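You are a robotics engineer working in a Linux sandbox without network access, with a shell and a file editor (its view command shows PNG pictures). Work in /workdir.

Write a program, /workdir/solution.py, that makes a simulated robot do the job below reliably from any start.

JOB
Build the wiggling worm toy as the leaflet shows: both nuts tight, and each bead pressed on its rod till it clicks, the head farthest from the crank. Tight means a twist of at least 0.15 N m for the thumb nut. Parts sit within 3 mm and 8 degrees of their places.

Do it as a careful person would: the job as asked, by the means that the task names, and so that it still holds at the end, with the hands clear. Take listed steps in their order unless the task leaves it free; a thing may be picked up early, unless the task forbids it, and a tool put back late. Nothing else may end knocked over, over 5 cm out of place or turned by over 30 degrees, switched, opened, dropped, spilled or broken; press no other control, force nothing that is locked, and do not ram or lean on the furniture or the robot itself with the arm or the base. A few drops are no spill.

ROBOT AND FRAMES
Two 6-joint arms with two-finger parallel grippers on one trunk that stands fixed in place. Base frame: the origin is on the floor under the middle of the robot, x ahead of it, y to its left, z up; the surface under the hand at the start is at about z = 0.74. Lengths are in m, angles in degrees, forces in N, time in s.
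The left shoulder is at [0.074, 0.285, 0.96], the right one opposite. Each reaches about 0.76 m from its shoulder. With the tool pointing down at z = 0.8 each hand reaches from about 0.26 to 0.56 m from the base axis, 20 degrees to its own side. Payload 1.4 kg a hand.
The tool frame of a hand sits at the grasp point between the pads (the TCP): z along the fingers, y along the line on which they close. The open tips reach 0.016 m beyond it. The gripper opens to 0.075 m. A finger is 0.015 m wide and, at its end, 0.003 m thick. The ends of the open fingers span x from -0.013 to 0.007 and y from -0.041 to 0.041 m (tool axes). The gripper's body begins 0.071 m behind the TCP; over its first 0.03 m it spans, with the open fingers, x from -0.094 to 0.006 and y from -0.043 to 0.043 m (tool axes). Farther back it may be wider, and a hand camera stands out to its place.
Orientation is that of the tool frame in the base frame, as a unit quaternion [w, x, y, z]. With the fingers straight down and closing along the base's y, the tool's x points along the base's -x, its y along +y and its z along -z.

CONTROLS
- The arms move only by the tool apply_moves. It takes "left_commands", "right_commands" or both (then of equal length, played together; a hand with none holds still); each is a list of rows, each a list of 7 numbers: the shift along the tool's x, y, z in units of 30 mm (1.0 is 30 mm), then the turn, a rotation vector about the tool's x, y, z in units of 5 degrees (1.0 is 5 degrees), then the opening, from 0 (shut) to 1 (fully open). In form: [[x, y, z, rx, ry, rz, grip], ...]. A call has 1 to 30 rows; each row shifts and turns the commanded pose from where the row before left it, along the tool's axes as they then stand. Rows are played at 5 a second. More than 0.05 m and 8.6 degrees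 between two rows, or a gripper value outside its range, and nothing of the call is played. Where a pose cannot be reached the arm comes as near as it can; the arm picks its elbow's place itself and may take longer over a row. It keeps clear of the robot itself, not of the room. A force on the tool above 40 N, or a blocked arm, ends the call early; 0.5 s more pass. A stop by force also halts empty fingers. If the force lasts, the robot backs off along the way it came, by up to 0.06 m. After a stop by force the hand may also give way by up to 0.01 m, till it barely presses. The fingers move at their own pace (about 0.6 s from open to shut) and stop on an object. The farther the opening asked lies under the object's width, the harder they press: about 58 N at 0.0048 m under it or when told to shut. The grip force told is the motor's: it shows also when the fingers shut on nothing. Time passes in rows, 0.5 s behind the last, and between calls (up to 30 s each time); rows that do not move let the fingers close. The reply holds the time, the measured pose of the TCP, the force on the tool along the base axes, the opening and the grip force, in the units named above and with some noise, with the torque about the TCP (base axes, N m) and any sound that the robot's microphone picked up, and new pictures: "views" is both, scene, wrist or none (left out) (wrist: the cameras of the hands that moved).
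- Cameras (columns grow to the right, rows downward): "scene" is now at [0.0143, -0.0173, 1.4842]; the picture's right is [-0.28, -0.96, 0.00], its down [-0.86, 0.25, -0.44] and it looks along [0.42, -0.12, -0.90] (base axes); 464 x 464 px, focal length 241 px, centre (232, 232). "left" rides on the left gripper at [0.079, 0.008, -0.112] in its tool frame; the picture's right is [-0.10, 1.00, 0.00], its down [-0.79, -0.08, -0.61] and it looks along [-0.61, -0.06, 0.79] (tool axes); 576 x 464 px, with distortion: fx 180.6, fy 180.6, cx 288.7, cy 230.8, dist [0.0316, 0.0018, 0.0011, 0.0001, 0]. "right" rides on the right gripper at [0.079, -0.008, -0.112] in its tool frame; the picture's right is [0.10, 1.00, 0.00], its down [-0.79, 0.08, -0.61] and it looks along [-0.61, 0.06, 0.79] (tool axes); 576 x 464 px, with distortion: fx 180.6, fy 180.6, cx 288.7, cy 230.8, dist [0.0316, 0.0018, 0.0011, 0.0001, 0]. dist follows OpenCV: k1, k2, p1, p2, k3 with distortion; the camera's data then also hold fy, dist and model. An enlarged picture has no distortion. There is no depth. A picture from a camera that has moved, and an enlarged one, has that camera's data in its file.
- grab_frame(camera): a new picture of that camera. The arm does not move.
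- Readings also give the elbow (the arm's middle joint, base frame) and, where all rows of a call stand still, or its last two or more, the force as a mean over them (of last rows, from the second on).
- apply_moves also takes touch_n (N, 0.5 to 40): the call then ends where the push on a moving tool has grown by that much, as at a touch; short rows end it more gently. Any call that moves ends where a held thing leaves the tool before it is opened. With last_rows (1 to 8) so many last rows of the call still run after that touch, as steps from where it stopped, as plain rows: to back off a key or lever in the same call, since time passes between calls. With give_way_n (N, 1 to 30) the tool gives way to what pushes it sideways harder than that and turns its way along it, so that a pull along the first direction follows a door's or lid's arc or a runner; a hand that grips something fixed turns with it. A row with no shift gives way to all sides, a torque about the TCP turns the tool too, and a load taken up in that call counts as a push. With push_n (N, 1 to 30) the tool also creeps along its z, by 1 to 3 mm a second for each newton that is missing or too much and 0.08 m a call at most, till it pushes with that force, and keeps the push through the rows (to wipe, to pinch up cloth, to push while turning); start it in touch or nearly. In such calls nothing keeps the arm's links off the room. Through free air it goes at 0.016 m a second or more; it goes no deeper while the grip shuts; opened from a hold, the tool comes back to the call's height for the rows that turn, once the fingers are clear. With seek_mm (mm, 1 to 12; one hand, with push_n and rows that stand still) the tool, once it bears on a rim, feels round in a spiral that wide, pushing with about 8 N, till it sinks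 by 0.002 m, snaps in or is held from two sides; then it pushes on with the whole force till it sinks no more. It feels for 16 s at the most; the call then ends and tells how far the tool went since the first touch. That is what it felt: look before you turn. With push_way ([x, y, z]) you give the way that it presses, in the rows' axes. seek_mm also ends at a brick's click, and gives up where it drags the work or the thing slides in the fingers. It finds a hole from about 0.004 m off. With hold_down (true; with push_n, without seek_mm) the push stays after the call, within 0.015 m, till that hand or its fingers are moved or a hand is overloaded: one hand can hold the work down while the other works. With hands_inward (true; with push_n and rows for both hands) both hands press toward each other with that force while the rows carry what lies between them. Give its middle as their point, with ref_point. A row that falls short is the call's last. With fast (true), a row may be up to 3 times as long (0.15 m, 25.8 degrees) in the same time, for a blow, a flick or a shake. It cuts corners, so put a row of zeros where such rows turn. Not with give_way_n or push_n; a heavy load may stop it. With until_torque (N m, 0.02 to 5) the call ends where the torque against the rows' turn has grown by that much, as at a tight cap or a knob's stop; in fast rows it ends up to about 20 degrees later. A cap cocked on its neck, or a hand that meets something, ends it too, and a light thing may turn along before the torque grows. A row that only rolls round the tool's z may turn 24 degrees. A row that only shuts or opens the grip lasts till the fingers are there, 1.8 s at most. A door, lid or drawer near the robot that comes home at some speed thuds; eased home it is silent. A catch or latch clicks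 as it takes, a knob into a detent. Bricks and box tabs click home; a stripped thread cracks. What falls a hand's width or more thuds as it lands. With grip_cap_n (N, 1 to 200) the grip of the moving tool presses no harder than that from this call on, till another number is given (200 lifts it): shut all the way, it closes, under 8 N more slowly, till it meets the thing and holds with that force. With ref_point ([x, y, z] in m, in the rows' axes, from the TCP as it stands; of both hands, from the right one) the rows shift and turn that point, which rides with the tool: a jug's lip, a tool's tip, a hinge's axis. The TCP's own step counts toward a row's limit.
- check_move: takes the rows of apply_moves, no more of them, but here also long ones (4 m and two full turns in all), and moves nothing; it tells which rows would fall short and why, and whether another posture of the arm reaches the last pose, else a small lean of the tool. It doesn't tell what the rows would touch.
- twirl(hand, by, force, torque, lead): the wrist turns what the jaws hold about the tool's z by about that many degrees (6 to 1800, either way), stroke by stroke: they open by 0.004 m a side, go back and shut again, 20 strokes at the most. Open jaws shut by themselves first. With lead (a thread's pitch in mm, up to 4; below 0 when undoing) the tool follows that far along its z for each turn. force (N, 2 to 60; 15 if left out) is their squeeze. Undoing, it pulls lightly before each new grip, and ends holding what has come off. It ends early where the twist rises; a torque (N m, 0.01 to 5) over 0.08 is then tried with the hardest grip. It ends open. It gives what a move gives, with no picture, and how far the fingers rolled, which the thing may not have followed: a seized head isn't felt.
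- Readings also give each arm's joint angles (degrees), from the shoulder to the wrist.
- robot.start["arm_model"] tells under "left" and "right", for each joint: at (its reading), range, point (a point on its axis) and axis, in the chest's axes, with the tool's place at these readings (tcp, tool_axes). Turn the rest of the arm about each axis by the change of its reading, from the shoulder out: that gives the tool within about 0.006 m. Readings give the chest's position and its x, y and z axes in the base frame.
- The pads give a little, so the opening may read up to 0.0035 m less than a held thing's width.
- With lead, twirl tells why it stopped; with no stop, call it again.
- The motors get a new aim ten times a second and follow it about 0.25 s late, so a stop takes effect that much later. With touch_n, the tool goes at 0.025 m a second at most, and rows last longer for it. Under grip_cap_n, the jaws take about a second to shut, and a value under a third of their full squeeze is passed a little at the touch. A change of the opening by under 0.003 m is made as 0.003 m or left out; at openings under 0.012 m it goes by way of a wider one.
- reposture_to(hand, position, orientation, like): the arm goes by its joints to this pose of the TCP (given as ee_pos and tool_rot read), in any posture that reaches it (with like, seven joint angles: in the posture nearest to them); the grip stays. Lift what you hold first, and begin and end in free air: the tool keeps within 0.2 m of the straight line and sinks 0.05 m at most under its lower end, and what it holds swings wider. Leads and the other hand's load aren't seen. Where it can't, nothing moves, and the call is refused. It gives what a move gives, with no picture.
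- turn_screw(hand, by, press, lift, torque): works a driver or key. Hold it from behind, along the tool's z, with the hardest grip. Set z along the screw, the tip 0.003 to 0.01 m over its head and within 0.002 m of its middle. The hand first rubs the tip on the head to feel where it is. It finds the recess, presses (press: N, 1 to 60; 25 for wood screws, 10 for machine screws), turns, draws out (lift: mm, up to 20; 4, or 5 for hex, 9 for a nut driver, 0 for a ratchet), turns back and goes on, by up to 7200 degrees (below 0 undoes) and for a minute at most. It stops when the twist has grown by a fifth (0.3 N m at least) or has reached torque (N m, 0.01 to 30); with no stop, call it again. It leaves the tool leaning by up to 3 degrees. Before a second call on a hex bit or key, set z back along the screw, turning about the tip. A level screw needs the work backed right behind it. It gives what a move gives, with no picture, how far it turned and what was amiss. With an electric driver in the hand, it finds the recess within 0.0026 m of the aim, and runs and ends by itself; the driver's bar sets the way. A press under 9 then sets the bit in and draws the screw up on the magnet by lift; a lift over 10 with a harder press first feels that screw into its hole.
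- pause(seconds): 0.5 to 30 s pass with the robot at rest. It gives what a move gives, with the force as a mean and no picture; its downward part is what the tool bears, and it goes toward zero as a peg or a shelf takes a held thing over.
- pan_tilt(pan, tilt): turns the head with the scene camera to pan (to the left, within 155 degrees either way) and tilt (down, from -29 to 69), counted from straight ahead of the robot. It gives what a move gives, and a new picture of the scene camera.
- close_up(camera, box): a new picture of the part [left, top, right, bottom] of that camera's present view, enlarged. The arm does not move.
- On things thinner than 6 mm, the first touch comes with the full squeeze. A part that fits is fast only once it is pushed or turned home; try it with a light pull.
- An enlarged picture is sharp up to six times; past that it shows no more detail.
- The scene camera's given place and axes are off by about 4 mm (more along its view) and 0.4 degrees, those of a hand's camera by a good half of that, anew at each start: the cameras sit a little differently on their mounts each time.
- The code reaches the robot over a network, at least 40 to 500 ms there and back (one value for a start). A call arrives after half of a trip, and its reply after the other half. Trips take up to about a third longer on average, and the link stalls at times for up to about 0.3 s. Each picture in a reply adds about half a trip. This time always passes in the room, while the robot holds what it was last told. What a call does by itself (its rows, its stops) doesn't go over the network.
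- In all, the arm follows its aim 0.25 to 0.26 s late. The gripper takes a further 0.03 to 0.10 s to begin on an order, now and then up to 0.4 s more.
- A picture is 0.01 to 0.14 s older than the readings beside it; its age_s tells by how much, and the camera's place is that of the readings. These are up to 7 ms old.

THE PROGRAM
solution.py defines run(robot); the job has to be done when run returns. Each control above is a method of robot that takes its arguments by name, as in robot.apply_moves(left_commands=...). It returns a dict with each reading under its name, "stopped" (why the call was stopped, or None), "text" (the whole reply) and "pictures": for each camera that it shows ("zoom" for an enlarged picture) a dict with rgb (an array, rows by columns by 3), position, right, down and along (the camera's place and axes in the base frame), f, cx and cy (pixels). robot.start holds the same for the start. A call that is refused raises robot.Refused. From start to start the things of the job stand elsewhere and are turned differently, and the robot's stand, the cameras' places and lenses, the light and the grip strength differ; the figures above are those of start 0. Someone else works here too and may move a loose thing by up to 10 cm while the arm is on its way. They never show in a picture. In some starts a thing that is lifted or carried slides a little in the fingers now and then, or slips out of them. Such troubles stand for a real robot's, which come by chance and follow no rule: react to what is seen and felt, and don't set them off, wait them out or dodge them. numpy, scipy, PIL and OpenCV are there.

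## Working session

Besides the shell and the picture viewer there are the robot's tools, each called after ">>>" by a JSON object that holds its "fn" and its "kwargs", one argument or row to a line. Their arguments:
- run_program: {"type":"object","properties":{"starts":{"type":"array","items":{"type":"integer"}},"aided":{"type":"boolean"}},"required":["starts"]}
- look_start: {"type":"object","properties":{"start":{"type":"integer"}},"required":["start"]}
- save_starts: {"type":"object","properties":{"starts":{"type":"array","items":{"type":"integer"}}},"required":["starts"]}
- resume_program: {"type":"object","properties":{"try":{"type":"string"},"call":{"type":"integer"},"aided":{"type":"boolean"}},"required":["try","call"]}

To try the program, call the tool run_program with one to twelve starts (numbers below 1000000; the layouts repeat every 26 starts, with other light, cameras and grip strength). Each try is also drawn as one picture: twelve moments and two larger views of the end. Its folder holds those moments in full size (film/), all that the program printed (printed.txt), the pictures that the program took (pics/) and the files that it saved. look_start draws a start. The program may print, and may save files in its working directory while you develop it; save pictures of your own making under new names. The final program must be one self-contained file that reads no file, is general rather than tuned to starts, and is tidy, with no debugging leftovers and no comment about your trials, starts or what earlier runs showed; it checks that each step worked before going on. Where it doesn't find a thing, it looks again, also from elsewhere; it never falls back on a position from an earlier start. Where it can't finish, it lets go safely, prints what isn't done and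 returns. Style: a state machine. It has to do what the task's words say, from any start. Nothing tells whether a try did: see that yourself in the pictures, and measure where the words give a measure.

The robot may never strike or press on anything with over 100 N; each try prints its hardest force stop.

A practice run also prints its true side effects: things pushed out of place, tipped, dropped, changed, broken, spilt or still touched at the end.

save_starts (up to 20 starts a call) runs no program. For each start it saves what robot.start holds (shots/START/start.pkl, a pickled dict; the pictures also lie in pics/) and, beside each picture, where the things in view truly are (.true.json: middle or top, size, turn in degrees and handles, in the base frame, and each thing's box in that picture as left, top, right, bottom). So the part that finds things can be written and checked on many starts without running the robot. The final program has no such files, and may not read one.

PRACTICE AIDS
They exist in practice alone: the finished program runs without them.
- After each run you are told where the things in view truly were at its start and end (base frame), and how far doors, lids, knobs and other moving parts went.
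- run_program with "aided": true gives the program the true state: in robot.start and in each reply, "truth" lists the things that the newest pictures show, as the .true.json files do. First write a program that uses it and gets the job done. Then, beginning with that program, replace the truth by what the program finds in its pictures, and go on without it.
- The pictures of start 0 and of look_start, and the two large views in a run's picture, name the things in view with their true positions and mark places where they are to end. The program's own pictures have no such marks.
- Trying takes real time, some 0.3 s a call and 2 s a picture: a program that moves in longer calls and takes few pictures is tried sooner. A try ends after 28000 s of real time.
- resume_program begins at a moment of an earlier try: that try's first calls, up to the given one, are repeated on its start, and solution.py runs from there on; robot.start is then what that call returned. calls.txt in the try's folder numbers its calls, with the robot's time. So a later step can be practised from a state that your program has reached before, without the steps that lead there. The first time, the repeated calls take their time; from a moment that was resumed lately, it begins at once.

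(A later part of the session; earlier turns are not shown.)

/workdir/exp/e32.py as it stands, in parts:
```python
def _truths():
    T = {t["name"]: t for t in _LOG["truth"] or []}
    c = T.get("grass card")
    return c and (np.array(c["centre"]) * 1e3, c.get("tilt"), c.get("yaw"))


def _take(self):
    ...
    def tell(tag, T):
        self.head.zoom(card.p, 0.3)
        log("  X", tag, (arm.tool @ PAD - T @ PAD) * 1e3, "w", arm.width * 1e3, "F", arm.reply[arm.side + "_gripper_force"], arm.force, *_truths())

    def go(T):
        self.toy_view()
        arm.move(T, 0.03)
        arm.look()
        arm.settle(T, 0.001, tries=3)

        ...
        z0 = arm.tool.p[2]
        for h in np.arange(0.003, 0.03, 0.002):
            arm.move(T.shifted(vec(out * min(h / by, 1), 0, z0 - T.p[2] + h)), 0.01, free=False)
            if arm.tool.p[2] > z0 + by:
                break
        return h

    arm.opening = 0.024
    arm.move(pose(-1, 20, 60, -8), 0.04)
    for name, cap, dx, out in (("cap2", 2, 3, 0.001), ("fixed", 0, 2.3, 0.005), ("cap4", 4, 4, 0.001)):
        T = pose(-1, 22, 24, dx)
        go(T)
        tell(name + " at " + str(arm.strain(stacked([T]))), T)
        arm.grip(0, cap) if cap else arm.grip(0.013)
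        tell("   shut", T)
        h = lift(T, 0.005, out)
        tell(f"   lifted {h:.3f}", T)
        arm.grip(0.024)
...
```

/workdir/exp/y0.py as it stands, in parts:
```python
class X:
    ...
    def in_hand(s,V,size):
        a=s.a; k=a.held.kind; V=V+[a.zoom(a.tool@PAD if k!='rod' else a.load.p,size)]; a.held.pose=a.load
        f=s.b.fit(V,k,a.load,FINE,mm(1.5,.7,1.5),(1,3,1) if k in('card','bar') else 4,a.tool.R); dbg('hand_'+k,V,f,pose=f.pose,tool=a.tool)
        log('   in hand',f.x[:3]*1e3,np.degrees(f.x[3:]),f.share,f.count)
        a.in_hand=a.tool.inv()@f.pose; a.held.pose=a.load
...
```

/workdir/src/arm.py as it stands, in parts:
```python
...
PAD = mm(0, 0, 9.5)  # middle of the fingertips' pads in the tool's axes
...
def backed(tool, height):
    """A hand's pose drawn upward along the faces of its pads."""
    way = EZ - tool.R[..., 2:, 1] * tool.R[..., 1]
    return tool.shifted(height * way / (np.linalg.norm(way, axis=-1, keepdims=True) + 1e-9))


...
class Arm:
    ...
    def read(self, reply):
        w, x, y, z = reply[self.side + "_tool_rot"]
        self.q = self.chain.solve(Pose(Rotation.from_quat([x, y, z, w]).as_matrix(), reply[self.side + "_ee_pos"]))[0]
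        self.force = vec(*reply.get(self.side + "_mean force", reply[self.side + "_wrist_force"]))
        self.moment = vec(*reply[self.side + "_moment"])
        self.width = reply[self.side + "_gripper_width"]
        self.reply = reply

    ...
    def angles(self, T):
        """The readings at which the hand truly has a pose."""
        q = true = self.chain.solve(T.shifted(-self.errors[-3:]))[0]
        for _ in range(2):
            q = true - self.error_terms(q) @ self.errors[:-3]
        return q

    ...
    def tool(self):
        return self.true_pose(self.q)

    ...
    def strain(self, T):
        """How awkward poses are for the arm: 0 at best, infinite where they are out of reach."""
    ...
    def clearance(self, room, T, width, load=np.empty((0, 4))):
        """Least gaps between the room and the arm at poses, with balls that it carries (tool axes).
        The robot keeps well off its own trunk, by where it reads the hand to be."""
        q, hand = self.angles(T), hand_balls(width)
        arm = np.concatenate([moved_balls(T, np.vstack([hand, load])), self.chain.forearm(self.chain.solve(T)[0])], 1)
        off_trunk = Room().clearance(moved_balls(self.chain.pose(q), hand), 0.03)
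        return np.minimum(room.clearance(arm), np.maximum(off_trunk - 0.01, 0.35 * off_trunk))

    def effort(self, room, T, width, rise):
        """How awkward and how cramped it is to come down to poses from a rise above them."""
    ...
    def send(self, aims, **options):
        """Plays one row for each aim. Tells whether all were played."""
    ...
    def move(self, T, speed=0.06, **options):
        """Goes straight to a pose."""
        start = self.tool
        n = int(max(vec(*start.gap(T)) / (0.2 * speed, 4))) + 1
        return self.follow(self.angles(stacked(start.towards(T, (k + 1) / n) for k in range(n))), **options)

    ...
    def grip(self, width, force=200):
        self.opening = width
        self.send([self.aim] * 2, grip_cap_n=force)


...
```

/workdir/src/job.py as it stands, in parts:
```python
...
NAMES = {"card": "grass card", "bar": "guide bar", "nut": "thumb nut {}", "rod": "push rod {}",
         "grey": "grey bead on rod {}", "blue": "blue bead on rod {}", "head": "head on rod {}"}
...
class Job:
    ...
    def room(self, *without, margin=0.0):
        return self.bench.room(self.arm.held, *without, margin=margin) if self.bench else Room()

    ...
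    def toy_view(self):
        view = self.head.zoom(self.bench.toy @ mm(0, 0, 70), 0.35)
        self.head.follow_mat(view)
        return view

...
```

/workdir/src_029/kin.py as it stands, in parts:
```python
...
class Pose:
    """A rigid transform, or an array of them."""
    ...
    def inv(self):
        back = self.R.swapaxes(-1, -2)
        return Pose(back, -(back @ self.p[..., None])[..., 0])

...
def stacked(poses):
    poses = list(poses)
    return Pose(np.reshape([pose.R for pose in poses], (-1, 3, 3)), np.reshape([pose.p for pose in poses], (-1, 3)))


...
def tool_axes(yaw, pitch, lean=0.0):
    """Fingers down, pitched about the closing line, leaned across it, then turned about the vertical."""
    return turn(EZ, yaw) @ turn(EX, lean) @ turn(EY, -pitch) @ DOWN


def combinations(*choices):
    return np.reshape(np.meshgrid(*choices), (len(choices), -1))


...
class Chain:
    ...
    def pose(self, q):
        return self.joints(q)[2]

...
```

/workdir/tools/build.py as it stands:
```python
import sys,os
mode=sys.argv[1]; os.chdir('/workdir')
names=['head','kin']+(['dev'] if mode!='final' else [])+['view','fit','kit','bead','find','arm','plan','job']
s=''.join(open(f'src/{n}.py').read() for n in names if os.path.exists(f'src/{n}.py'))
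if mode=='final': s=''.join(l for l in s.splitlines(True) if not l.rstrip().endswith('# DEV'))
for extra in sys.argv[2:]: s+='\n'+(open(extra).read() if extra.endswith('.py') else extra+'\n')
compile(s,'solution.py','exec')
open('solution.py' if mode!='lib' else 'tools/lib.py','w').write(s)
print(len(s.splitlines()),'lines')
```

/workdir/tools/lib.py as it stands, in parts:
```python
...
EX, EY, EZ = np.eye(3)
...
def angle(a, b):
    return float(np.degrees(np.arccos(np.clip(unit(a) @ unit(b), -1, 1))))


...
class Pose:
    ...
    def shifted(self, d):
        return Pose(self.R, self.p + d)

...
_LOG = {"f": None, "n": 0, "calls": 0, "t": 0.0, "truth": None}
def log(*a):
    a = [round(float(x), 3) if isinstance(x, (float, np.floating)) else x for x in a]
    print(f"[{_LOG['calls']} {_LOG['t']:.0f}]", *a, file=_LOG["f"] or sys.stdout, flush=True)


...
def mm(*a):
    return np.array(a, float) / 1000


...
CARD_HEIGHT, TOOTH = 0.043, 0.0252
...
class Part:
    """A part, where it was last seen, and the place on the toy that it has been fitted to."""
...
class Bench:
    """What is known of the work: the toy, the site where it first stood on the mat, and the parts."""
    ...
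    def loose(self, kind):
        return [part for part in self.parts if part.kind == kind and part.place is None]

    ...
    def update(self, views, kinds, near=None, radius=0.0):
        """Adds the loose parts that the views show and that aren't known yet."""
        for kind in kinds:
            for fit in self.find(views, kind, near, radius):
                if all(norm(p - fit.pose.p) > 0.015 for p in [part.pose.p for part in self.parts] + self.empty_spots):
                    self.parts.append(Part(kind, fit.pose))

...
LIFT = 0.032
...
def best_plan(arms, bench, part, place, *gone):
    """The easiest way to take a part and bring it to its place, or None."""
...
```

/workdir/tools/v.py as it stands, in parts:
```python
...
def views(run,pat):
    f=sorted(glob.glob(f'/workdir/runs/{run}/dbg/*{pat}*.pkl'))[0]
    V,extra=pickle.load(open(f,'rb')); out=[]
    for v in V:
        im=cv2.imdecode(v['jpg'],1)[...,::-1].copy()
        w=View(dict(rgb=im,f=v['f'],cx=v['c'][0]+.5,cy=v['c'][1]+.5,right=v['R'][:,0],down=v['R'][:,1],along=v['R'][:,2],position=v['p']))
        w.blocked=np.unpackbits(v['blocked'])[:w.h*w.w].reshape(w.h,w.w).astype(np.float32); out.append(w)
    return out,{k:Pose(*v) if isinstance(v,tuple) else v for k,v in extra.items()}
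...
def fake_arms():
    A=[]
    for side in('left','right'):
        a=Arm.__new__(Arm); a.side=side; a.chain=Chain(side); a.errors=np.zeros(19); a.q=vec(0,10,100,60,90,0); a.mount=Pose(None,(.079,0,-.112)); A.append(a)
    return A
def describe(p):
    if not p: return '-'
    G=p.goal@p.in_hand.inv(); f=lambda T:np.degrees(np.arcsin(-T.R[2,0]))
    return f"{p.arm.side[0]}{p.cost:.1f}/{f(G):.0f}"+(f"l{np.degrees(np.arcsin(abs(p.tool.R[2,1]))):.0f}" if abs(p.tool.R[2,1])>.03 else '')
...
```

```bash
cd /workdir && for s in 35 18 96; do echo == $s; grep -E " X |MAT|TROUBLE|TEXT" runs/032_start$s/log.txt | sed 's/\[1[0-9][0-9][0-9]\..*//; s/  */ /g' | cut -c1-130; done
```

```text
== 35
[60 80] X cap2 at [0.85] [1.08 0.74 1.54] w 24.1 F 0.0 [3.5 0.5 2.1] [660. -63. 773.] 0 -90.0
[62 82] X shut [-1.22 -0.5 0.18] w 12.3 F 1.5 [3.35 1.04 1.41] [660. -63. 773.] 0 -90.0
[70 95] X lifted 0.015 [-4.74 -0.04 6.01] w 9.2 F 2.8 [ 1.6 1.2 -0.7] [657. -60. 778.] 7 -90.0
[72 96] MAT 1.031 0.14 0.059 
[77 100] X fixed at [0.81] [-2.99 -1.04 -2.05] w 24.4 F 0.2 [-2. 0.7 -0.5] [657. -62. 774.] 6 -90.0
[79 101] X shut [-6.23 -0.91 -2.31] w 15.7 F 15.0 [1.94 1.08 0.05] [657. -62. 775.] 8 -90.0
[81 103] X lifted 0.003 [ 1.23 -0.19 5.26] w 12.9 F 1.6 [-3.6 -0.3 0.9] [661. -62. 774.] 5 -90.0
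[89 109] X cap4 at [0.84] [0.02 0.58 1.95] w 24.1 F 0.1 [2.9 1.4 0.5] [659. -61. 774.] 1 -90.0
[91 110] X shut [-5.96 1.12 0.91] w 8.4 F 7.7 [1.78 0.22 0.93] [657. -60. 774.] 6 -90.0
[98 126] X lifted 0.013 [ 2.79 -3.08 12.4 ] w 2.8 F 7.8 [ 3.2 1.2 -1. ] [670. -62. 777.] 22 -90.0
[100 128] MAT 8.821 4.239 0.159 
[107 134] X hard 26 0 [-1.48 1.38 -0.99] w 0.0 F 38.5 [-3.79 -0.62 -0.25] [676. -65. 758.] 69 -90.0
[114 139] X hard 26 0 [-0.64 -0.12 -0.69] w 0.0 F 38.2 [ 0.68 -0.28 -0.81] [676. -65. 758.] 69 -90.0
[123 145] X hard 22 0 [-0.96 0.19 -0.64] w 0.0 F 37.8 [-2.36 -0.64 1.22] [676. -65. 758.] 69 -90.0
[130 150] X hard 22 0 [-2.77 -1.95 -3.48] w 0.0 F 38.7 [ 5.9 0.93 -0.01] [676. -65. 758.] 69 -90.0
[132 152] MAT 0.608 0.019 0.055 
[138 156] X hard 30 -1 [ 0.25 -0.01 -1.2 ] w 0.0 F 38.7 [ 3.05 0.44 -0.38] [676. -65. 758.] 69 -90.0
[146 162] X hard 30 -1 [-3.12 -0.22 -6.13] w 0.0 F 38.6 [-0.13 0.27 0.07] [676. -65. 758.] 69 -90.0
[153 166] X hard 26 -3 [ 0.2 -0.3 -0.83] w 0.0 F 39.0 [-1.9 -0.06 -0.53] [676. -65. 758.] 69 -90.0
[159 170] X hard 26 -3 [ 0.23 0.46 -0.26] w 0.0 F 38.2 [-1.88 -0.56 -0.16] [676. -65. 758.] 69 -90.0
== 18
[42 68] X cap2 at [inf] [3.39 2.35 3.29] w 23.8 F 0.0 [ 0.2 -0.1 1.4] [660. -13. 773.] 0 -90.0
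[44 70] X shut [-0.61 2.45 1.82] w 12.4 F 1.7 [-1.88 -0.87 2.04] [661. -12. 774.] 1 -90.0
[52 88] TEXT stopped in row 9 (right hand): the held thing left the tool; the commanded pose is now the measured one
[53 88] X lifted 0.017 [-3.5 -2.89 8.56] w 2.6 F 6.7 [-3.4 -0.2 1.8] [659. -11. 784.] 21 -90.0
[55 90] MAT 0.913 0.085 0.031 
[58 91] X fixed at [2.76] [-0.26 -0.11 1.71] w 23.8 F 0.0 [4.4 1.9 1.3] [675. -11. 761.] 60 -90.0
[60 93] X shut [-1.88 -0.07 -0.68] w 12.8 F 0.1 [ 4.84 1.51 -0.68] [675. -11. 761.] 61 -90.0
[64 98] X lifted 0.007 [ 2.08 -0.75 4.72] w 12.8 F 0.1 [-0.5 -0.3 -0.7] [676. -11. 761.] 64 -90.0
[72 105] X cap4 at [inf] [0.88 0.38 2.07] w 23.8 F 0.0 [-1.8 -1.1 1.2] [677. -11. 760.] 62 -90.0
[74 108] X shut [ 5.77 2.35 13.62] w 2.4 F 8.5 [0.02 0.04 1.31] [679. -9. 769.] 25 -91.0
[80 118] X lifted 0.011 [-4.5 -1.68 18.71] w 2.4 F 8.7 [ 0.8 -0.1 0. ] [667. -14. 774.] 23 -91.0
[87 124] X hard 26 0 [-4.19 -3.38 -2.1 ] w 0.0 F 39.2 [ 1.93 0.77 -0.29] [678. -14. 760.] 64 -90.0
[94 130] X hard 26 0 [-2.07 -1.68 -1.67] w 0.0 F 44.8 [ 1.62 0.11 -0.45] [680. -14. 759.] 66 -90.0
[99 135] TEXT right hand out of reach, approached as far as the arm can: row 1 (row 1: the arm is stretched; short by 0.007 m and 
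[101 136] X hard 22 0 [-1.65 3.79 4.98] w 0.0 F 44.8 [-1.47 -0.79 0.97] [681. -13. 759.] 66 -90.0
[108 142] X hard 22 0 [-1.08 0.62 8.37] w 0.0 F 44.1 [1.39 0.51 0.89] [683. -14. 759.] 67 -90.0
[110 144] MAT -0.707 -0.118 -0.036 
[115 148] X hard 30 -1 [-4.4 -1.23 1.13] w 0.0 F 44.6 [ 1.75 0.49 -1.23] [683. -14. 759.] 67 -90.0
[122 154] X hard 30 -1 [-4.2 -0.76 1.74] w 0.0 F 44.3 [-1.77 -0.52 0.28] [683. -14. 759.] 67 -90.0
[129 161] X hard 26 -3 [-4.37 0.09 -2.46] w 0.0 F 44.4 [0.49 0.09 0.26] [683. -14. 759.] 67 -90.0
[136 167] X hard 26 -3 [-2.41 -1.31 -1.31] w 0.0 F 44.7 [ 0.78 0.22 -0.96] [683. -14. 759.] 67 -90.0
== 96
[42 61] X cap2 at [inf] [ 2.9 -0.6 2.09] w 24.5 F 0.1 [-8.3 -3.8 2.4] [660. -13. 773.] 0 -90.0
[44 62] X shut [-3.6 1.59 2.02] w 9.0 F 6.8 [-0.79 -0.51 1.49] [658. -9. 774.] 7 -90.0
[48 68] X lifted 0.007 [ 0.49 8.2 14.68] w 8.8 F 4.3 [2.2 3.1 0.7] [655. -5. 774.] 6 -90.0
[50 70] MAT 2.888 0.699 0.126 
[55 73] X fixed at [1.46] [ 0.64 -0.45 1.13] w 23.8 F 0.1 [-9.7 -4. 1.5] [658. -5. 773.] 0 -90.0
[57 74] X shut [-1.03 1.03 0.54] w 13.0 F 1.4 [ 0.03 -0.13 1.34] [657. -5. 774.] 1 -90.0
[64 84] X lifted 0.013 [ 2.81 -1.36 9.11] w 12.8 F 0.1 [-0.2 0.3 0.3] [658. -5. 774.] 1 -90.0
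[71 88] X cap4 at [1.84] [2.78 1.09 1.8 ] w 23.9 F 0.4 [9.7 3.3 1.4] [659. -5. 774.] 6 -90.0
[73 90] X shut [-4.16 1.75 0.39] w 10.3 F 4.8 [-1.2 -0.86 2.86] [656. -4. 774.] 4 -90.0
[78 100] TEXT heard: thud, thud
[88 130] X lifted 0.029 [-15.87 3.75 8.99] w 5.0 F 8.3 [ 5. 2.2 -1.6] [640. -4. 793.] 15 -88.0
[90 132] MAT 10.624 3.627 0.183 
[94 136] TEXT heard: thud
[95 136] X hard 26 0 [-5.94 -9.29 -2.15] w 3.2 F 58.0 [-1.81 -1.42 1.86] [642. 0. 777.] 12 -90.0
[97 138] MAT 1.174 0.221 0.118 
[104 143] X hard 26 0 [-5.82 1.98 2.63] w 2.7 F 58.0 [2.79 0.36 2.09] [640. 0. 779.] 14 -91.0
[106 144] MAT 1.013 0.027 0.105 
[113 150] X hard 22 0 [-8.65 0.53 4.14] w 2.5 F 57.6 [-0.8 -0.5 4.52] [636. 0. 778.] 14 -91.0
[115 151] MAT 4.674 0.166 0.422 
[122 157] X hard 22 0 [-6.82 -0.1 3.57] w 2.5 F 58.2 [1.42 0.4 5.49] [632. 0. 778.] 15 -91.0
[124 158] MAT 2.875 0.173 0.254 
[130 163] X hard 30 -1 [-7.97 2.96 2.77] w 4.7 F 57.8 [4.04 0.41 1.04] [629. 2. 776.] 8 -92.0
[132 164] MAT 6.098 -0.017 0.463 
[139 169] X hard 30 -1 [-8.73 1.66 0.29] w 4.5 F 57.8 [-0.32 -0.5 1.95] [623. 3. 775.] 7 -92.0
[141 171] MAT 6.385 0.365 0.401 
[146 174] X hard 26 -3 [-4.48 -0.06 2.74] w 2.5 F 58.3 [ 0.17 -0.46 2.14] [619. 3. 779.] 15 -92.0
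[148 175] MAT 1.7 0.205 0.11 
[152 178] X hard 26 -3 [-4.74 1.39 4.99] w 4.5 F 57.5 [4.2 0.58 2.05] [617. 5. 776.] 9 -93.0
[154 179] MAT 4.798 0.567 0.256 
```

```bash
cd /workdir
sed -n '/^def tool_axes/,/^def /p' src/kin.py; cd tools; cat > t.py <<'E'
from v import *
lib.log=lambda *a:0
A=fake_arms()
for run in ['031_start9','031_start18','031_start4','030_start1']:
    V,e=views(run,'survey'); b=Bench(e['toy']); b.update(V,NAMES)
    card=b.loose('card')[0]; room=b.room(card); print(run,card.pose.p)
    for s,arm in ((1,A[1]),(-1,A[0])):
        out=Part('card',b.site@Pose(None,mm(100,s*202,0)))
        p=best_plan([a for a in A if a is not arm],b,out,0,card)
        print(' cage',s,describe(p),p and ('k',round((p.in_hand.inv()@PAD)[1]/TOOTH),p.arm.angles(p.tool).round(),p.arm.clearance(room,stacked([p.tool]),.025)))
        Y,P,L=combinations(range(0,360,10),range(-32,65,6),range(-44,45,4))
        R=tool_axes(Y,P,L)
        for ys in ((-140,-100,-60,-20,20,50,72),(20,50,72),(72,)):
            cost=np.zeros(len(Y))
            for y in ys[::-1]:
                live=np.isfinite(cost)
                T=Pose(R[live],np.tile(b.site@mm(100,s*y,29),(live.sum(),1)))@Pose(None,-PAD)
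                if live.any(): cost[live]=np.maximum(cost[live],arm.effort(room,T,0,0.0))
            n=np.argsort(cost)[:3]; print('   push',ys[0],np.isfinite(cost).sum(),[(Y[i],P[i],L[i],round(cost[i],2)) for i in n],arm.angles(Pose(R[n[0]],b.site@mm(100,s*72,29))@Pose(None,-PAD)).round())
E
python3 t.py
```

```text
def tool_axes(yaw, pitch, lean=0.0):
    """Fingers down, pitched about the closing line, leaned across it, then turned about the vertical."""
    return turn(EZ, yaw) @ turn(EX, lean) @ turn(EY, -pitch) @ DOWN


def combinations(*choices):
031_start9 [ 0.66 -0.06  0.75]
 cage 1 - None
   push -140 7 [(340, 28, 32, 1.15), (320, 4, 44, 1.28), (330, 16, 40, 1.32)] [24. 78. 33. 27. 90. 53.]
   push 20 244 [(0, 46, 32, 0.44), (0, 46, 28, 0.44), (0, 46, 24, 0.47)] [24. 68. 61. -3. 88. 39.]
   push 72 250 [(0, 46, 32, 0.43), (0, 46, 28, 0.44), (0, 46, 24, 0.47)] [24. 68. 61. -3. 88. 39.]
 cage -1 r8.4/10l16 ('k', -3, array([ -3.,  73.,  35.,  57.,  79., -93.]), array([0.01]))
   push -140 0 [(0, -32, -44, inf), (0, -32, -40, inf), (0, -32, -36, inf)] [25. 92. 14. 95. 41.  3.]
   push 20 0 [(0, -32, -44, inf), (0, -32, -40, inf), (0, -32, -36, inf)] [25. 92. 14. 95. 41.  3.]
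   push 72 0 [(0, -32, -44, inf), (0, -32, -40, inf), (0, -32, -36, inf)] [25. 92. 14. 95. 41.  3.]
031_start18 [ 0.66 -0.02  0.75]
 cage 1 - None
   push -140 0 [(0, -32, -44, inf), (0, -32, -40, inf), (0, -32, -36, inf)] [ 31.  93.  14. 125. 103.  51.]
   push 20 124 [(0, 46, 32, 0.54), (0, 46, 28, 0.61), (0, 46, 36, 0.61)] [29. 73. 50.  3. 91. 42.]
   push 72 125 [(0, 46, 32, 0.54), (0, 46, 28, 0.61), (0, 46, 36, 0.61)] [29. 73. 50.  3. 91. 42.]
 cage -1 r8.5/16l16 ('k', -3, array([ -0.,  71.,  39.,  54.,  74., -90.]), array([0.01]))
   push -140 0 [(0, -32, -44, inf), (0, -32, -40, inf), (0, -32, -36, inf)] [23. 92. 14. 98. 42. -1.]
   push 20 25 [(0, 46, -36, 0.88), (0, 46, -40, 1.02), (0, 46, -32, 1.12)] [31. 79. 40.  5. 91. 46.]
   push 72 25 [(0, 46, -36, 0.88), (0, 46, -40, 1.02), (0, 46, -32, 1.12)] [31. 79. 40.  5. 91. 46.]
031_start4 [0.61 0.03 0.75]
 cage 1 l4.0/22l6 ('k', -1, array([  7.,  70.,  40.,  62.,  69., -82.]), array([0.01]))
   push -140 22 [(310, -8, 44, 1.11), (320, 4, 44, 1.12), (300, -20, 44, 1.18)] [29. 79. 38. 21. 74. 82.]
   push 20 233 [(0, 46, 32, 0.49), (0, 46, 28, 0.52), (350, 34, 40, 0.56)] [36. 69. 59. -1. 97. 46.]
   push 72 238 [(0, 46, 32, 0.49), (0, 46, 28, 0.52), (350, 34, 40, 0.56)] [36. 69. 59. -1. 97. 46.]
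 cage -1 r4.2/28l6 ('k', -1, array([  7.,  71.,  39.,  61.,  63., -83.]), array([0.01]))
   push -140 25 [(30, 22, -28, 0.75), (10, 28, -24, 0.82), (30, 28, -24, 0.89)] [30. 71. 44. 30. 96. 63.]
   push 20 540 [(0, 46, -32, 0.4), (0, 46, -28, 0.4), (0, 46, -24, 0.41)] [ 30.  60.  77. -11.  92.  42.]
   push 72 547 [(0, 46, -32, 0.39), (0, 46, -28, 0.39), (0, 46, -24, 0.41)] [ 30.  60.  77. -11.  92.  42.]
030_start1 [ 0.61 -0.12  0.75]
 cage 1 l5.6/28l6 ('k', 3, array([ 10.,  72.,  37.,  60.,  63., -79.]), array([0.]))
   push -140 367 [(0, 28, 16, 0.48), (330, 16, 28, 0.51), (330, 22, 24, 0.52)] [22. 65. 52. 31. 87. 27.]
   push 20 957 [(0, 46, 24, 0.35), (0, 46, 20, 0.35), (0, 46, 28, 0.35)] [ 23.  53.  87. -11.  91.  33.]
   push 72 996 [(0, 46, 28, 0.33), (0, 46, 24, 0.33), (0, 46, 20, 0.34)] [ 22.  53.  89. -15.  88.  35.]
 cage -1 r4.1/10l6 ('k', -1, array([ -3.,  69.,  40.,  65.,  80., -93.]), array([0.02]))
   push -140 0 [(0, -32, -44, inf), (0, -32, -40, inf), (0, -32, -36, inf)] [31. 91. 14. 89. 39. 11.]
   push 20 1 [(0, 46, -40, 3.43), (340, 64, -4, inf), (340, 64, 0, inf)] [41. 87. 26. 10. 98. 54.]
   push 72 1 [(0, 46, -40, 3.43), (340, 64, -4, inf), (340, 64, 0, inf)] [41. 87. 26. 10. 98. 54.]
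```

```bash
cd /workdir && python3 - <<'E'
s=open('exp/e32.py').read()
i=s.index('    for name, cap, dx, out'); j=s.index('    self.toy_view()\n    raise')
s=s[:i]+'''    for n, (z, dx, lean) in enumerate(((22, 3, 19), (26, 3, 19), (22, 6, 20), (20, 4, 20)) * 2 + ((22, 4, 19),) * 3):
        T = pose(-3, lean, z, dx, 28)
        go(T)
        log("  X at", z, dx, arm.strain(stacked([T])), (arm.tool @ PAD - T @ PAD) * 1e3)
        arm.grip(0)
        tell("   hard", T)
        if arm.width > 0.0033:
            arm.send([arm.aim.shifted(0.004 * EZ)] * 10)
            tell("   wait", T)
        if n >= 8 and arm.width < 0.0033:
            start = arm.tool
            for h in (8, 16, 30):
                arm.move(backed(start, h / 1e3), 0.02, free=False)
                tell("   lift", T)
            break
        arm.grip(0.024)
'''+s[j:]
s=s.replace('pose(-1, 20, 60, -8)','pose(-3, 20, 60, -8, 28)').replace('c.get("tilt"), c.get("yaw"))','c.get("tilt"), [round(t["centre"][2] * 1e3) for t in _LOG["truth"] if "frame" in t["name"] or "board" in t["name"] or "rod" in t["name"]][-2:])').replace('''"_gripper_force"], arm.force,''','''"_gripper_force"], round(90 - angle(arm.tool.R[:, 1], EZ)),''')
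open('exp/e33.py','w').write(s)
E
python3 tools/build.py dev exp/e33.py 'STOP_AT=("bar",0)'
```

```text
2608 lines
```

>>> {"fn": "run_program", "kwargs": {
  "starts": [35,9,18,96],
  "aided": true
}}

```text
start 35: the program ran to its end; ended at 151 s after 148 calls; force stops 0; side effects: wig grass is still touched; picture: runs/033_start35/film.png
truly, at the start (base frame, m): guide bar middle [0.415, -0.063, 0.758], turned -90.0 degrees; grass card middle [0.66, -0.063, 0.773], turned -90.0 degrees; push rod middle [0.47, 0.204, 0.791], turned -90.0 degrees; push rod middle [0.52, 0.204, 0.791], turned -90.0 degrees; push rod middle [0.57, 0.204, 0.791], turned -90.0 degrees; push rod middle [0.62, 0.204, 0.791], turned -90.0 degrees; push rod middle [0.47, 0.156, 0.791], turned -90.0 degrees; push rod middle [0.52, 0.156, 0.791], turned -90.0 degrees; push rod middle [0.57, 0.156, 0.791], turned -90.0 degrees; push rod middle [0.62, 0.156, 0.791], turned -90.0 degrees; thumb nut middle [0.48, -0.048, 0.755], turned -168.0 degrees; thumb nut middle [0.357, -0.084, 0.752], turned -154.0 degrees; head bead middle [0.561, -0.465, 0.753], turned 171.0 degrees; body bead middle [0.462, -0.331, 0.762], turned -93.0 degrees; body bead middle [0.63, -0.363, 0.762], turned -90.0 degrees; body bead middle [0.352, -0.231, 0.753], turned 53.0 degrees
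truly, at the end (base frame, m): guide bar middle [0.406, -0.062, 0.758], turned -91.0 degrees; grass card middle [0.634, -0.065, 0.803], turned -91.0 degrees; push rod middle [0.465, 0.205, 0.791], turned -91.0 degrees; push rod middle [0.464, 0.157, 0.791], turned -91.0 degrees; push rod middle [0.514, 0.156, 0.791], turned -91.0 degrees; push rod middle [0.614, 0.154, 0.791], turned -91.0 degrees; thumb nut middle [0.471, -0.048, 0.755], turned -169.0 degrees; thumb nut middle [0.349, -0.084, 0.752], turned -159.0 degrees; body bead middle [0.617, -0.365, 0.762], turned -91.0 degrees; body bead middle [0.342, -0.23, 0.753], turned 53.0 degrees; body bead middle [0.463, -0.193, 0.762], turned -170.0 degrees; body bead middle [0.62, -0.226, 0.762], turned 105.0 degrees; cam shaft middle [0.551, -0.074, 0.795], turned to -0.0 degrees (shut 0.0, open 360.0); wiggler project board middle [0.622, -0.077, 0.755], turned -91.0 degrees; toy frame middle [0.548, -0.064, 0.803], turned -91.0 degrees; wiggler leaflet middle [0.779, -0.079, 0.882], turned -91.0 degrees
truly, parts that move: cam shaft turns from 0 (shut) to 360 (open) degrees: -0 at the start, -0 to -0 on the way, -0 at the end

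start 9: the program ran to its end; ended at 199 s after 155 calls; force stops 0; side effects: wig grass is still touched; picture: runs/033_start9/film.png
truly, at the start (base frame, m): guide bar middle [0.415, -0.063, 0.758], turned -90.0 degrees; grass card middle [0.66, -0.063, 0.773], turned -90.0 degrees; push rod middle [0.47, 0.204, 0.791], turned -90.0 degrees; push rod middle [0.52, 0.204, 0.791], turned -90.0 degrees; push rod middle [0.57, 0.204, 0.791], turned -90.0 degrees; push rod middle [0.62, 0.204, 0.791], turned -90.0 degrees; push rod middle [0.47, 0.156, 0.791], turned -90.0 degrees; push rod middle [0.52, 0.156, 0.791], turned -90.0 degrees; push rod middle [0.57, 0.156, 0.791], turned -90.0 degrees; push rod middle [0.62, 0.156, 0.791], turned -90.0 degrees; thumb nut middle [0.48, -0.048, 0.755], turned -168.0 degrees; thumb nut middle [0.357, -0.084, 0.752], turned -154.0 degrees; head bead middle [0.561, -0.465, 0.753], turned 171.0 degrees; body bead middle [0.462, -0.331, 0.762], turned -93.0 degrees; body bead middle [0.63, -0.363, 0.762], turned -90.0 degrees; body bead middle [0.352, -0.231, 0.753], turned 53.0 degrees
truly, at the end (base frame, m): guide bar middle [0.41, -0.062, 0.758], turned -90.0 degrees; grass card middle [0.642, -0.061, 0.805], turned -90.0 degrees; push rod middle [0.467, 0.205, 0.791], turned -90.0 degrees; push rod middle [0.467, 0.157, 0.791], turned -91.0 degrees; thumb nut middle [0.475, -0.048, 0.755], turned -168.0 degrees; thumb nut middle [0.355, -0.085, 0.753], turned -156.0 degrees; body bead middle [0.623, -0.364, 0.762], turned -90.0 degrees; body bead middle [0.347, -0.231, 0.753], turned 54.0 degrees; body bead middle [0.468, -0.193, 0.762], turned -169.0 degrees; body bead middle [0.625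, -0.225, 0.762], turned 106.0 degrees; wiggler project board middle [0.626, -0.076, 0.755], turned -90.0 degrees; cam shaft middle [0.556, -0.073, 0.795], turned to -0.0 degrees (shut 0.0, open 360.0); toy frame middle [0.553, -0.063, 0.803], turned -90.0 degrees; wiggler leaflet middle [0.784, -0.077, 0.882], turned -90.0 degrees
truly, parts that move: cam shaft turns from 0 (shut) to 360 (open) degrees: -0 at the start, -0 to -0 on the way, -0 at the end

start 18: the program ran to its end; ended at 144 s after 120 calls; force stops 0; side effects: wig nut1 on the floor; wig grass is still touched; picture: runs/033_start18/film.png
truly, at the start (base frame, m): guide bar middle [0.415, -0.013, 0.758], turned -90.0 degrees; grass card middle [0.66, -0.013, 0.773], turned -90.0 degrees; push rod middle [0.47, 0.254, 0.791], turned -90.0 degrees; push rod middle [0.52, 0.254, 0.791], turned -90.0 degrees; push rod middle [0.57, 0.254, 0.791], turned -90.0 degrees; push rod middle [0.62, 0.254, 0.791], turned -90.0 degrees; push rod middle [0.47, 0.206, 0.791], turned -90.0 degrees; push rod middle [0.52, 0.206, 0.791], turned -90.0 degrees; push rod middle [0.57, 0.206, 0.791], turned -90.0 degrees; push rod middle [0.62, 0.206, 0.791], turned -90.0 degrees; thumb nut middle [0.352, 0.052, 0.746], turned -23.0 degrees; thumb nut middle [0.36, -0.098, 0.753], turned 34.0 degrees; head bead middle [0.548, -0.394, 0.753], turned 140.0 degrees; body bead middle [0.417, -0.212, 0.762], turned 149.0 degrees; body bead middle [0.63, -0.313, 0.762], turned -90.0 degrees; body bead middle [0.481, -0.198, 0.762], turned -126.0 degrees
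truly, at the end (base frame, m): guide bar middle [0.395, -0.01, 0.758], turned -92.0 degrees; grass card middle [0.629, -0.011, 0.815], turned -91.0 degrees; push rod middle [0.457, 0.207, 0.791], turned -92.0 degrees; thumb nut middle [0.335, 0.053, 0.746], turned -17.0 degrees; thumb nut middle [1.087, 0.185, 0.013], turned 146.0 degrees; head bead middle [0.548, -0.394, 0.753], turned 140.0 degrees; body bead middle [0.391, -0.209, 0.762], turned 148.0 degrees; body bead middle [0.601, -0.317, 0.762], turned -92.0 degrees; body bead middle [0.456, -0.197, 0.762], turned -128.0 degrees; body bead middle [0.629, -0.274, 0.762], turned -176.0 degrees; body bead middle [0.634, -0.228, 0.762], turned -42.0 degrees; body bead middle [0.472, -0.313, 0.762], turned -92.0 degrees; wiggler project board middle [0.611, -0.028, 0.755], turned -92.0 degrees; cam shaft middle [0.54, -0.025, 0.795], turned to -0.0 degrees (shut 0.0, open 360.0); toy frame middle [0.538, -0.015, 0.803], turned -92.0 degrees; wiggler leaflet middle [0.768, -0.033, 0.882], turned -92.0 degrees
truly, parts that move: cam shaft turns from 0 (shut) to 360 (open) degrees: -0 at the start, -0 to -0 on the way, -0 at the end

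start 96: the program ran to its end; ended at 128 s after 126 calls; force stops 0; side effects: wig grass is still touched; picture: runs/033_start96/film.png
truly, at the start (base frame, m): guide bar middle [0.415, -0.013, 0.758], turned -90.0 degrees; grass card middle [0.66, -0.013, 0.773], turned -90.0 degrees; push rod middle [0.47, 0.254, 0.791], turned -90.0 degrees; push rod middle [0.52, 0.254, 0.791], turned -90.0 degrees; push rod middle [0.57, 0.254, 0.791], turned -90.0 degrees; push rod middle [0.62, 0.254, 0.791], turned -90.0 degrees; push rod middle [0.47, 0.206, 0.791], turned -90.0 degrees; push rod middle [0.52, 0.206, 0.791], turned -90.0 degrees; push rod middle [0.57, 0.206, 0.791], turned -90.0 degrees; push rod middle [0.62, 0.206, 0.791], turned -90.0 degrees; thumb nut middle [0.352, 0.052, 0.746], turned -23.0 degrees; thumb nut middle [0.36, -0.098, 0.753], turned 34.0 degrees; head bead middle [0.548, -0.394, 0.753], turned 140.0 degrees; body bead middle [0.417, -0.212, 0.762], turned 149.0 degrees; body bead middle [0.63, -0.313, 0.762], turned -90.0 degrees; body bead middle [0.481, -0.198, 0.762], turned -126.0 degrees
truly, at the end (base frame, m): guide bar middle [0.404, -0.002, 0.758], turned -91.0 degrees; grass card middle [0.633, -0.01, 0.81], turned -91.0 degrees; push rod middle [0.465, 0.255, 0.791], turned -91.0 degrees; push rod middle [0.463, 0.207, 0.791], turned -91.0 degrees; thumb nut middle [0.342, 0.052, 0.746], turned -16.0 degrees; thumb nut middle [0.338, -0.096, 0.746], turned 29.0 degrees; head bead middle [0.548, -0.394, 0.753], turned 140.0 degrees; body bead middle [0.402, -0.21, 0.762], turned 148.0 degrees; body bead middle [0.614, -0.315, 0.762], turned -91.0 degrees; body bead middle [0.467, -0.197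, 0.762], turned -127.0 degrees; body bead middle [0.64, -0.272, 0.762], turned -175.0 degrees; body bead middle [0.645, -0.227, 0.762], turned -41.0 degrees; body bead middle [0.484, -0.313, 0.762], turned -91.0 degrees; cam shaft middle [0.549, -0.024, 0.795], turned to -0.0 degrees (shut 0.0, open 360.0); wiggler project board middle [0.618, -0.027, 0.755], turned -91.0 degrees; toy frame middle [0.547, -0.014, 0.803], turned -91.0 degrees
truly, parts that move: cam shaft turns from 0 (shut) to 360 (open) degrees: -0 at the start, -0 to -0 on the way, -0 at the end
```

```bash
cd /workdir && for s in 35 9 18 96; do echo == $s; grep -E " X |MAT|TROUBLE|TEXT" runs/033_start$s/log.txt | sed -E 's/\[1[0-9][0-9][0-9]\..*//; s/  */ /g; s/^\[[0-9 ]*\] (X )?//; s/([0-9])\.([0-9])[0-9]+/\1.\2/g; s/(MAT [^ ]*).*/\1/' | tr '\n' '|' | sed 's/|at/\nat/g' | cut -c1-330; echo; done
```

```text
== 35
at 22 3 [0.9] [-0.1 -0.7 -0.0]|hard [-7.6 -0.1 0.6] w 3.4 F 49.8 -16 [654. -64. 778.] 13 [791, 791]|wait [-8.5 0.0 2.1] w 2.5 F 50.1 -16 [653. -63. 780.] 16 [791, 791]|MAT 1.3
at 26 3 [0.9] [2.3 0.4 3.9]|hard [-5.4 -0.0 2.3 ] w 5.3 F 50.4 -17 [656. -63. 775.] 8 [791, 791]|wait [-6.3 -0.2 3.5] w 4.5 F 50.0 -17 [655. -63. 777.] 9 [791, 791]
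at 22 6 [0.8] [0.9 0.3 0.0]|hard [-10.7 0.5 -0.1] w 2.5 F 49.4 -17 [652. -63. 779.] 15 [791, 791]|MAT 2.0
at 20 4 [0.8] [ 0.8 -0.1 0.5]|hard [-5.2 -0.3 -0.5] w 7.0 F 49.8 -18 [654. -63. 775.] 8 [791, 791]|wait [-6.8 -0.4 1.4] w 4.8 F 49.3 -18 [653. -63. 777.] 11 [791, 791]
at 22 3 [0.8] [ 0.4 0.0 -0.5]|hard [-7.4 0.2 1.0] w 2.5 F 50.0 -16 [650. -64. 779.] 15 [791, 791]|MAT 1.8
at 26 3 [0.8] [-0.1 -0.5 -0.8]|hard [-5.5 -0.5 -0.0] w 5.9 F 50.0 -17 [652. -63. 775.] 7 [791, 791]|wait [-6.1 -0.6 1.6 ] w 5.0 F 49.8 -17 [652. -63. 776.] 9 [791, 791]|MAT 0.6
at 22 6 [0.7] [-0.1 0.4 -0.8]|hard [-6.8 -0.1 -2.5] w 6.4 F 49.8 -18 [651. -64. 776.] 8 [791, 791]|wait [-8.6 -0.2 -0.4] w 4.2 F 49.4 -17 [650. -64. 778.] 12 [791, 791]
at 20 4 [0.7] [0.8 0.0 0.5]|hard [-7.8 -0.4 -0.6] w 2.5 F 50.1 -18 [649. -64. 776.] 17 [791, 791]
at 22 4 [0.8] [ 1.1 0.1 -0.2]|hard [-10. 0.4 0.5] w 2.5 F 50.4 -16 [647. -64. 780.] 15 [791, 791]|lift [-11.0 0.7 1.4] w 2.5 F 50.1 -16 [646. -64. 780.] 16 [791, 791]|lift [-18.8 0.4 10.7] w 2.2 F 50.0 -15 [639. -64. 789.] 15 [791, 791]|lift [-23.2 -0.6 24.3] w 2.2 F 50.1 -15 [634. -65. 803.] 15 [791, 791]|MAT 2.4|

== 9
at 22 3 [0.9] [-0.0 -0.4 -1.4]|hard [-5.8 -0.2 -2.3] w 2.3 F 50.0 -18 [655. -63. 776.] 16 [791, 791]
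at 26 3 [0.9] [-2.0 -1.3 -6.0]|hard [-4.4 -1.0 -6.3] w 6.7 F 50.8 -18 [658. -63. 775.] 8 [791, 791]|wait [-5.7 -0.8 -4.3] w 4.8 F 50.4 -17 [657. -63. 777.] 11 [791, 791]
at 22 6 [0.9] [ 0.0 -0.4 -0.0]|hard [-6.5 -0.4 -1.6] w 6.3 F 50.4 -18 [657. -62. 775.] 8 [791, 791]|wait [-8.1 -0.3 0.6] w 4.2 F 50.2 -17 [655. -62. 780.] 15 [791, 791]
at 20 4 [0.8] [ 0.2 -0.1 1.0]|hard [-9.3 -0.3 1.8] w 2.3 F 50.2 -17 [653. -62. 780.] 16 [791, 791]|MAT 1.5
at 22 3 [0.9] [ 0.1 -0.5 -0.3 ]|hard [-3.8 0.1 -0.6] w 6.1 F 49.5 -17 [656. -62. 775.] 8 [791, 791]|wait [-4.6 0.4 1.6] w 4.0 F 49.5 -17 [654. -62. 778.] 11 [791, 791]
at 26 3 [0.9] [-0.3 -0.6 -0.8]|hard [-7.7 -1.7 1.9 ] w 4.4 F 50.1 -16 [653. -62. 777.] 10 [791, 791]|wait [-9.9 -1.5 3.9] w 2.5 F 49.7 -16 [652. -62. 779.] 14 [791, 791]|MAT 1.9
at 22 6 [0.8] [ 0.4 -0.0 -1.1]|hard [-6.8 -0.7 -2.6] w 6.5 F 50.0 -18 [654. -62. 775.] 8 [791, 791]|wait [-9.6 -0.8 0.3] w 2.5 F 50.0 -18 [651. -62. 780.] 16 [791, 791]
at 20 4 [0.8] [1.4 0.0 2.2]|hard [-4.9 0.1 0.5] w 6.5 F 49.1 -18 [653. -62. 776.] 8 [791, 791]|wait [-6.2 0.1 2.5] w 4.2 F 50.3 -17 [650. -63. 788.] 18 [791, 791]
at 22 4 [0.8] [-2.4 1.4 -4.4]|hard [-6.7 -0.0 -2.0] w 2.3 F 49.7 -17 [651. -61. 778.] 17 [791, 791]|lift [-7.3 -0.3 -0.8] w 2.3 F 49.8 -18 [650. -61. 778.] 17 [791, 791]|lift [-7.8 0.1 13.1] w 2.3 F 49.8 -19 [649. -60. 793.] 18 [791, 791]|lift [-14.6 -0.1 25.5] w 2.3 F 49.7 -18 [642. -61. 805.] 17 [791, 791]|

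== 18
at 22 3 [inf] [-5.0 -0.8 -6.3]|hard [-7.8 -0.4 -3.0] w 2.2 F 58.1 -18 [654. -13. 776.] 17 [791, 791]|MAT 0.7
at 26 3 [inf] [ -6.4 -2.2 -10.6 ]|hard [-18.2 -6.2 -6.9] w 2.8 F 57.7 -14 [644. -16. 780.] 13 [791, 791]|MAT 11.4
at 22 6 [0.8] [1.4 0.8 2.3]|hard [-11.6 0.6 1.5] w 2.4 F 58.0 -17 [642. -14. 780.] 16 [791, 791]|MAT 0.8
at 20 4 [0.7] [0.8 0.2 1.0]|TEXT heard: thud|hard [-5.6 -0.3 -0.4] w 6.2 F 58.0 -18 [644. -14. 776.] 9 [791, 791]|wait [-8.7 -0.8 2.0] w 2.2 F 58.1 -18 [639. -15. 787.] 19 [791, 791]
at 22 3 [0.8] [-0.5 -0.1 0.9]|hard [-6.6 1.0 4.8] w 4.8 F 58.1 -16 [643. -12. 776.] 9 [791, 791]|wait [-9.1 0.7 7.6] w 2.8 F 57.8 -16 [642. -12. 779.] 14 [791, 791]|MAT 1.0
at 26 3 [0.8] [3.1 1.5 6.7]|hard [-6.5 1.1 5.4] w 4.8 F 58.0 -17 [644. -11. 775.] 8 [791, 791]|wait [-11.4 1.2 9.5] w 2.0 F 58.1 -16 [641. -11. 779.] 15 [791, 791]
at 22 6 [0.8] [-0.4 0.5 -0.6]|hard [-8.5 0.4 -2.2] w 6.0 F 57.8 -17 [642. -12. 777.] 9 [791, 791]|wait [-11.3 -0.1 -0.7] w 2.2 F 57.7 -17 [638. -13. 787.] 18 [791, 791]|MAT 1.2
at 20 4 [0.7] [-0.8 2.8 1.7 ]|hard [-5.9 3.0 1.4] w 6.0 F 58.1 -17 [642. -11. 776.] 8 [791, 791]|wait [-8.7 3.1 4.6] w 2.2 F 57.9 -18 [637. -11. 786.] 19 [791, 791]
at 22 4 [0.8] [ 0.9 -0.2 -1.1]|hard [-12.7 -0.8 -0.6] w 2.2 F 57.8 -15 [635. -12. 788.] 16 [791, 791]|lift [-13.7 -0.1 0.8] w 2.2 F 57.7 -15 [635. -12. 789.] 17 [791, 791]|lift [-16.3 -1.1 13.7] w 2.2 F 58.4 -15 [632. -12. 801.] 17 [791, 791]|lift [-20.0 0.0 26.3 ] w 2.2 F 57.9 -15 [629. -11. 815.] 17 [791, 791]|MAT 3.8|

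== 96
at 22 3 [inf] [-4.0 -0.9 -1.9 ]|hard [-5.5 -0.9 -1.1] w 6.3 F 58.4 -17 [657. -14. 776.] 8 [791, 791]|wait [-8.3 -3.4 0.5] w 2.2 F 58.6 -17 [652. -15. 790.] 19 [791, 791]|MAT 0.9
at 26 3 [inf] [-4.1 0.1 -1.5]|hard [-6.6 -0.0 0.1] w 5.6 F 57.9 -17 [655. -13. 776.] 8 [791, 791]|wait [-12.0 -0.5 3.4] w 3.1 F 58.4 -16 [651. -14. 785.] 15 [791, 791]|MAT 3.7
at 22 6 [2.0] [ 0.7 0.4 -0.4]|hard [-8.4 -0.4 -2.1] w 5.8 F 57.6 -17 [652. -13. 776.] 9 [791, 791]|wait [-9.6 -0.9 3.0] w 2.2 F 57.9 -17 [648. -15. 793.] 19 [791, 791]|MAT 0.4
at 20 4 [1.2] [0.7 0.2 1.1]|hard [-5.4 -0.3 0.1 ] w 6.3 F 57.7 -18 [652. -12. 776.] 8 [791, 791]|wait [-8.5 -0.5 3.1] w 2.3 F 58.7 -18 [649. -12. 781.] 17 [791, 791]
at 22 3 [2.1] [-0.6 0.2 -0.8]|hard [-4.8 0.1 -1.3] w 5.6 F 57.3 -16 [652. -12. 777.] 8 [791, 791]|wait [-7.6 0.4 0.9] w 2.2 F 58.5 -17 [648. -12. 786.] 17 [791, 791]|MAT 0.8
at 26 3 [1.7] [2.8 0.2 6.3]|hard [-6.0 0.7 7.7 ] w 4.5 F 58.0 -17 [652. -11. 776.] 8 [791, 791]|wait [-6.9 0.7 8.7] w 4.1 F 58.3 -17 [652. -10. 776.] 9 [791, 791]
at 22 6 [1.3] [1.0 1.1 0.0]|hard [-7.3 1.3 -2.1] w 6.3 F 57.7 -17 [652. -11. 776.] 8 [791, 791]|wait [-10.2 0.6 1. ] w 2.3 F 58.7 -17 [647. -11. 787.] 18 [791, 791]
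at 20 4 [1.1] [2.9 0.6 1.6]|hard [-11.5 -1.6 1.0] w 2.3 F 57.9 -17 [645. -11. 786.] 17 [791, 791]|MAT 3.3
at 22 4 [1.1] [ 0.8 0.1 -0.2]|hard [-10.4 -0.3 0.3] w 2.5 F 57.2 -15 [642. -11. 788.] 16 [791, 791]|lift [-11.1 -0.3 1.6] w 2.3 F 58.0 -15 [642. -11. 788.] 16 [791, 791]|lift [-16.3 -0.2 10.5 ] w 2.3 F 58.0 -15 [637. -11. 796.] 16 [791, 791]|lift [-20.6 -0.0 24.3] w 2.3 F 57.9 -15 [633. -10. 810.] 16 [791, 791]|MAT 3.1|
```

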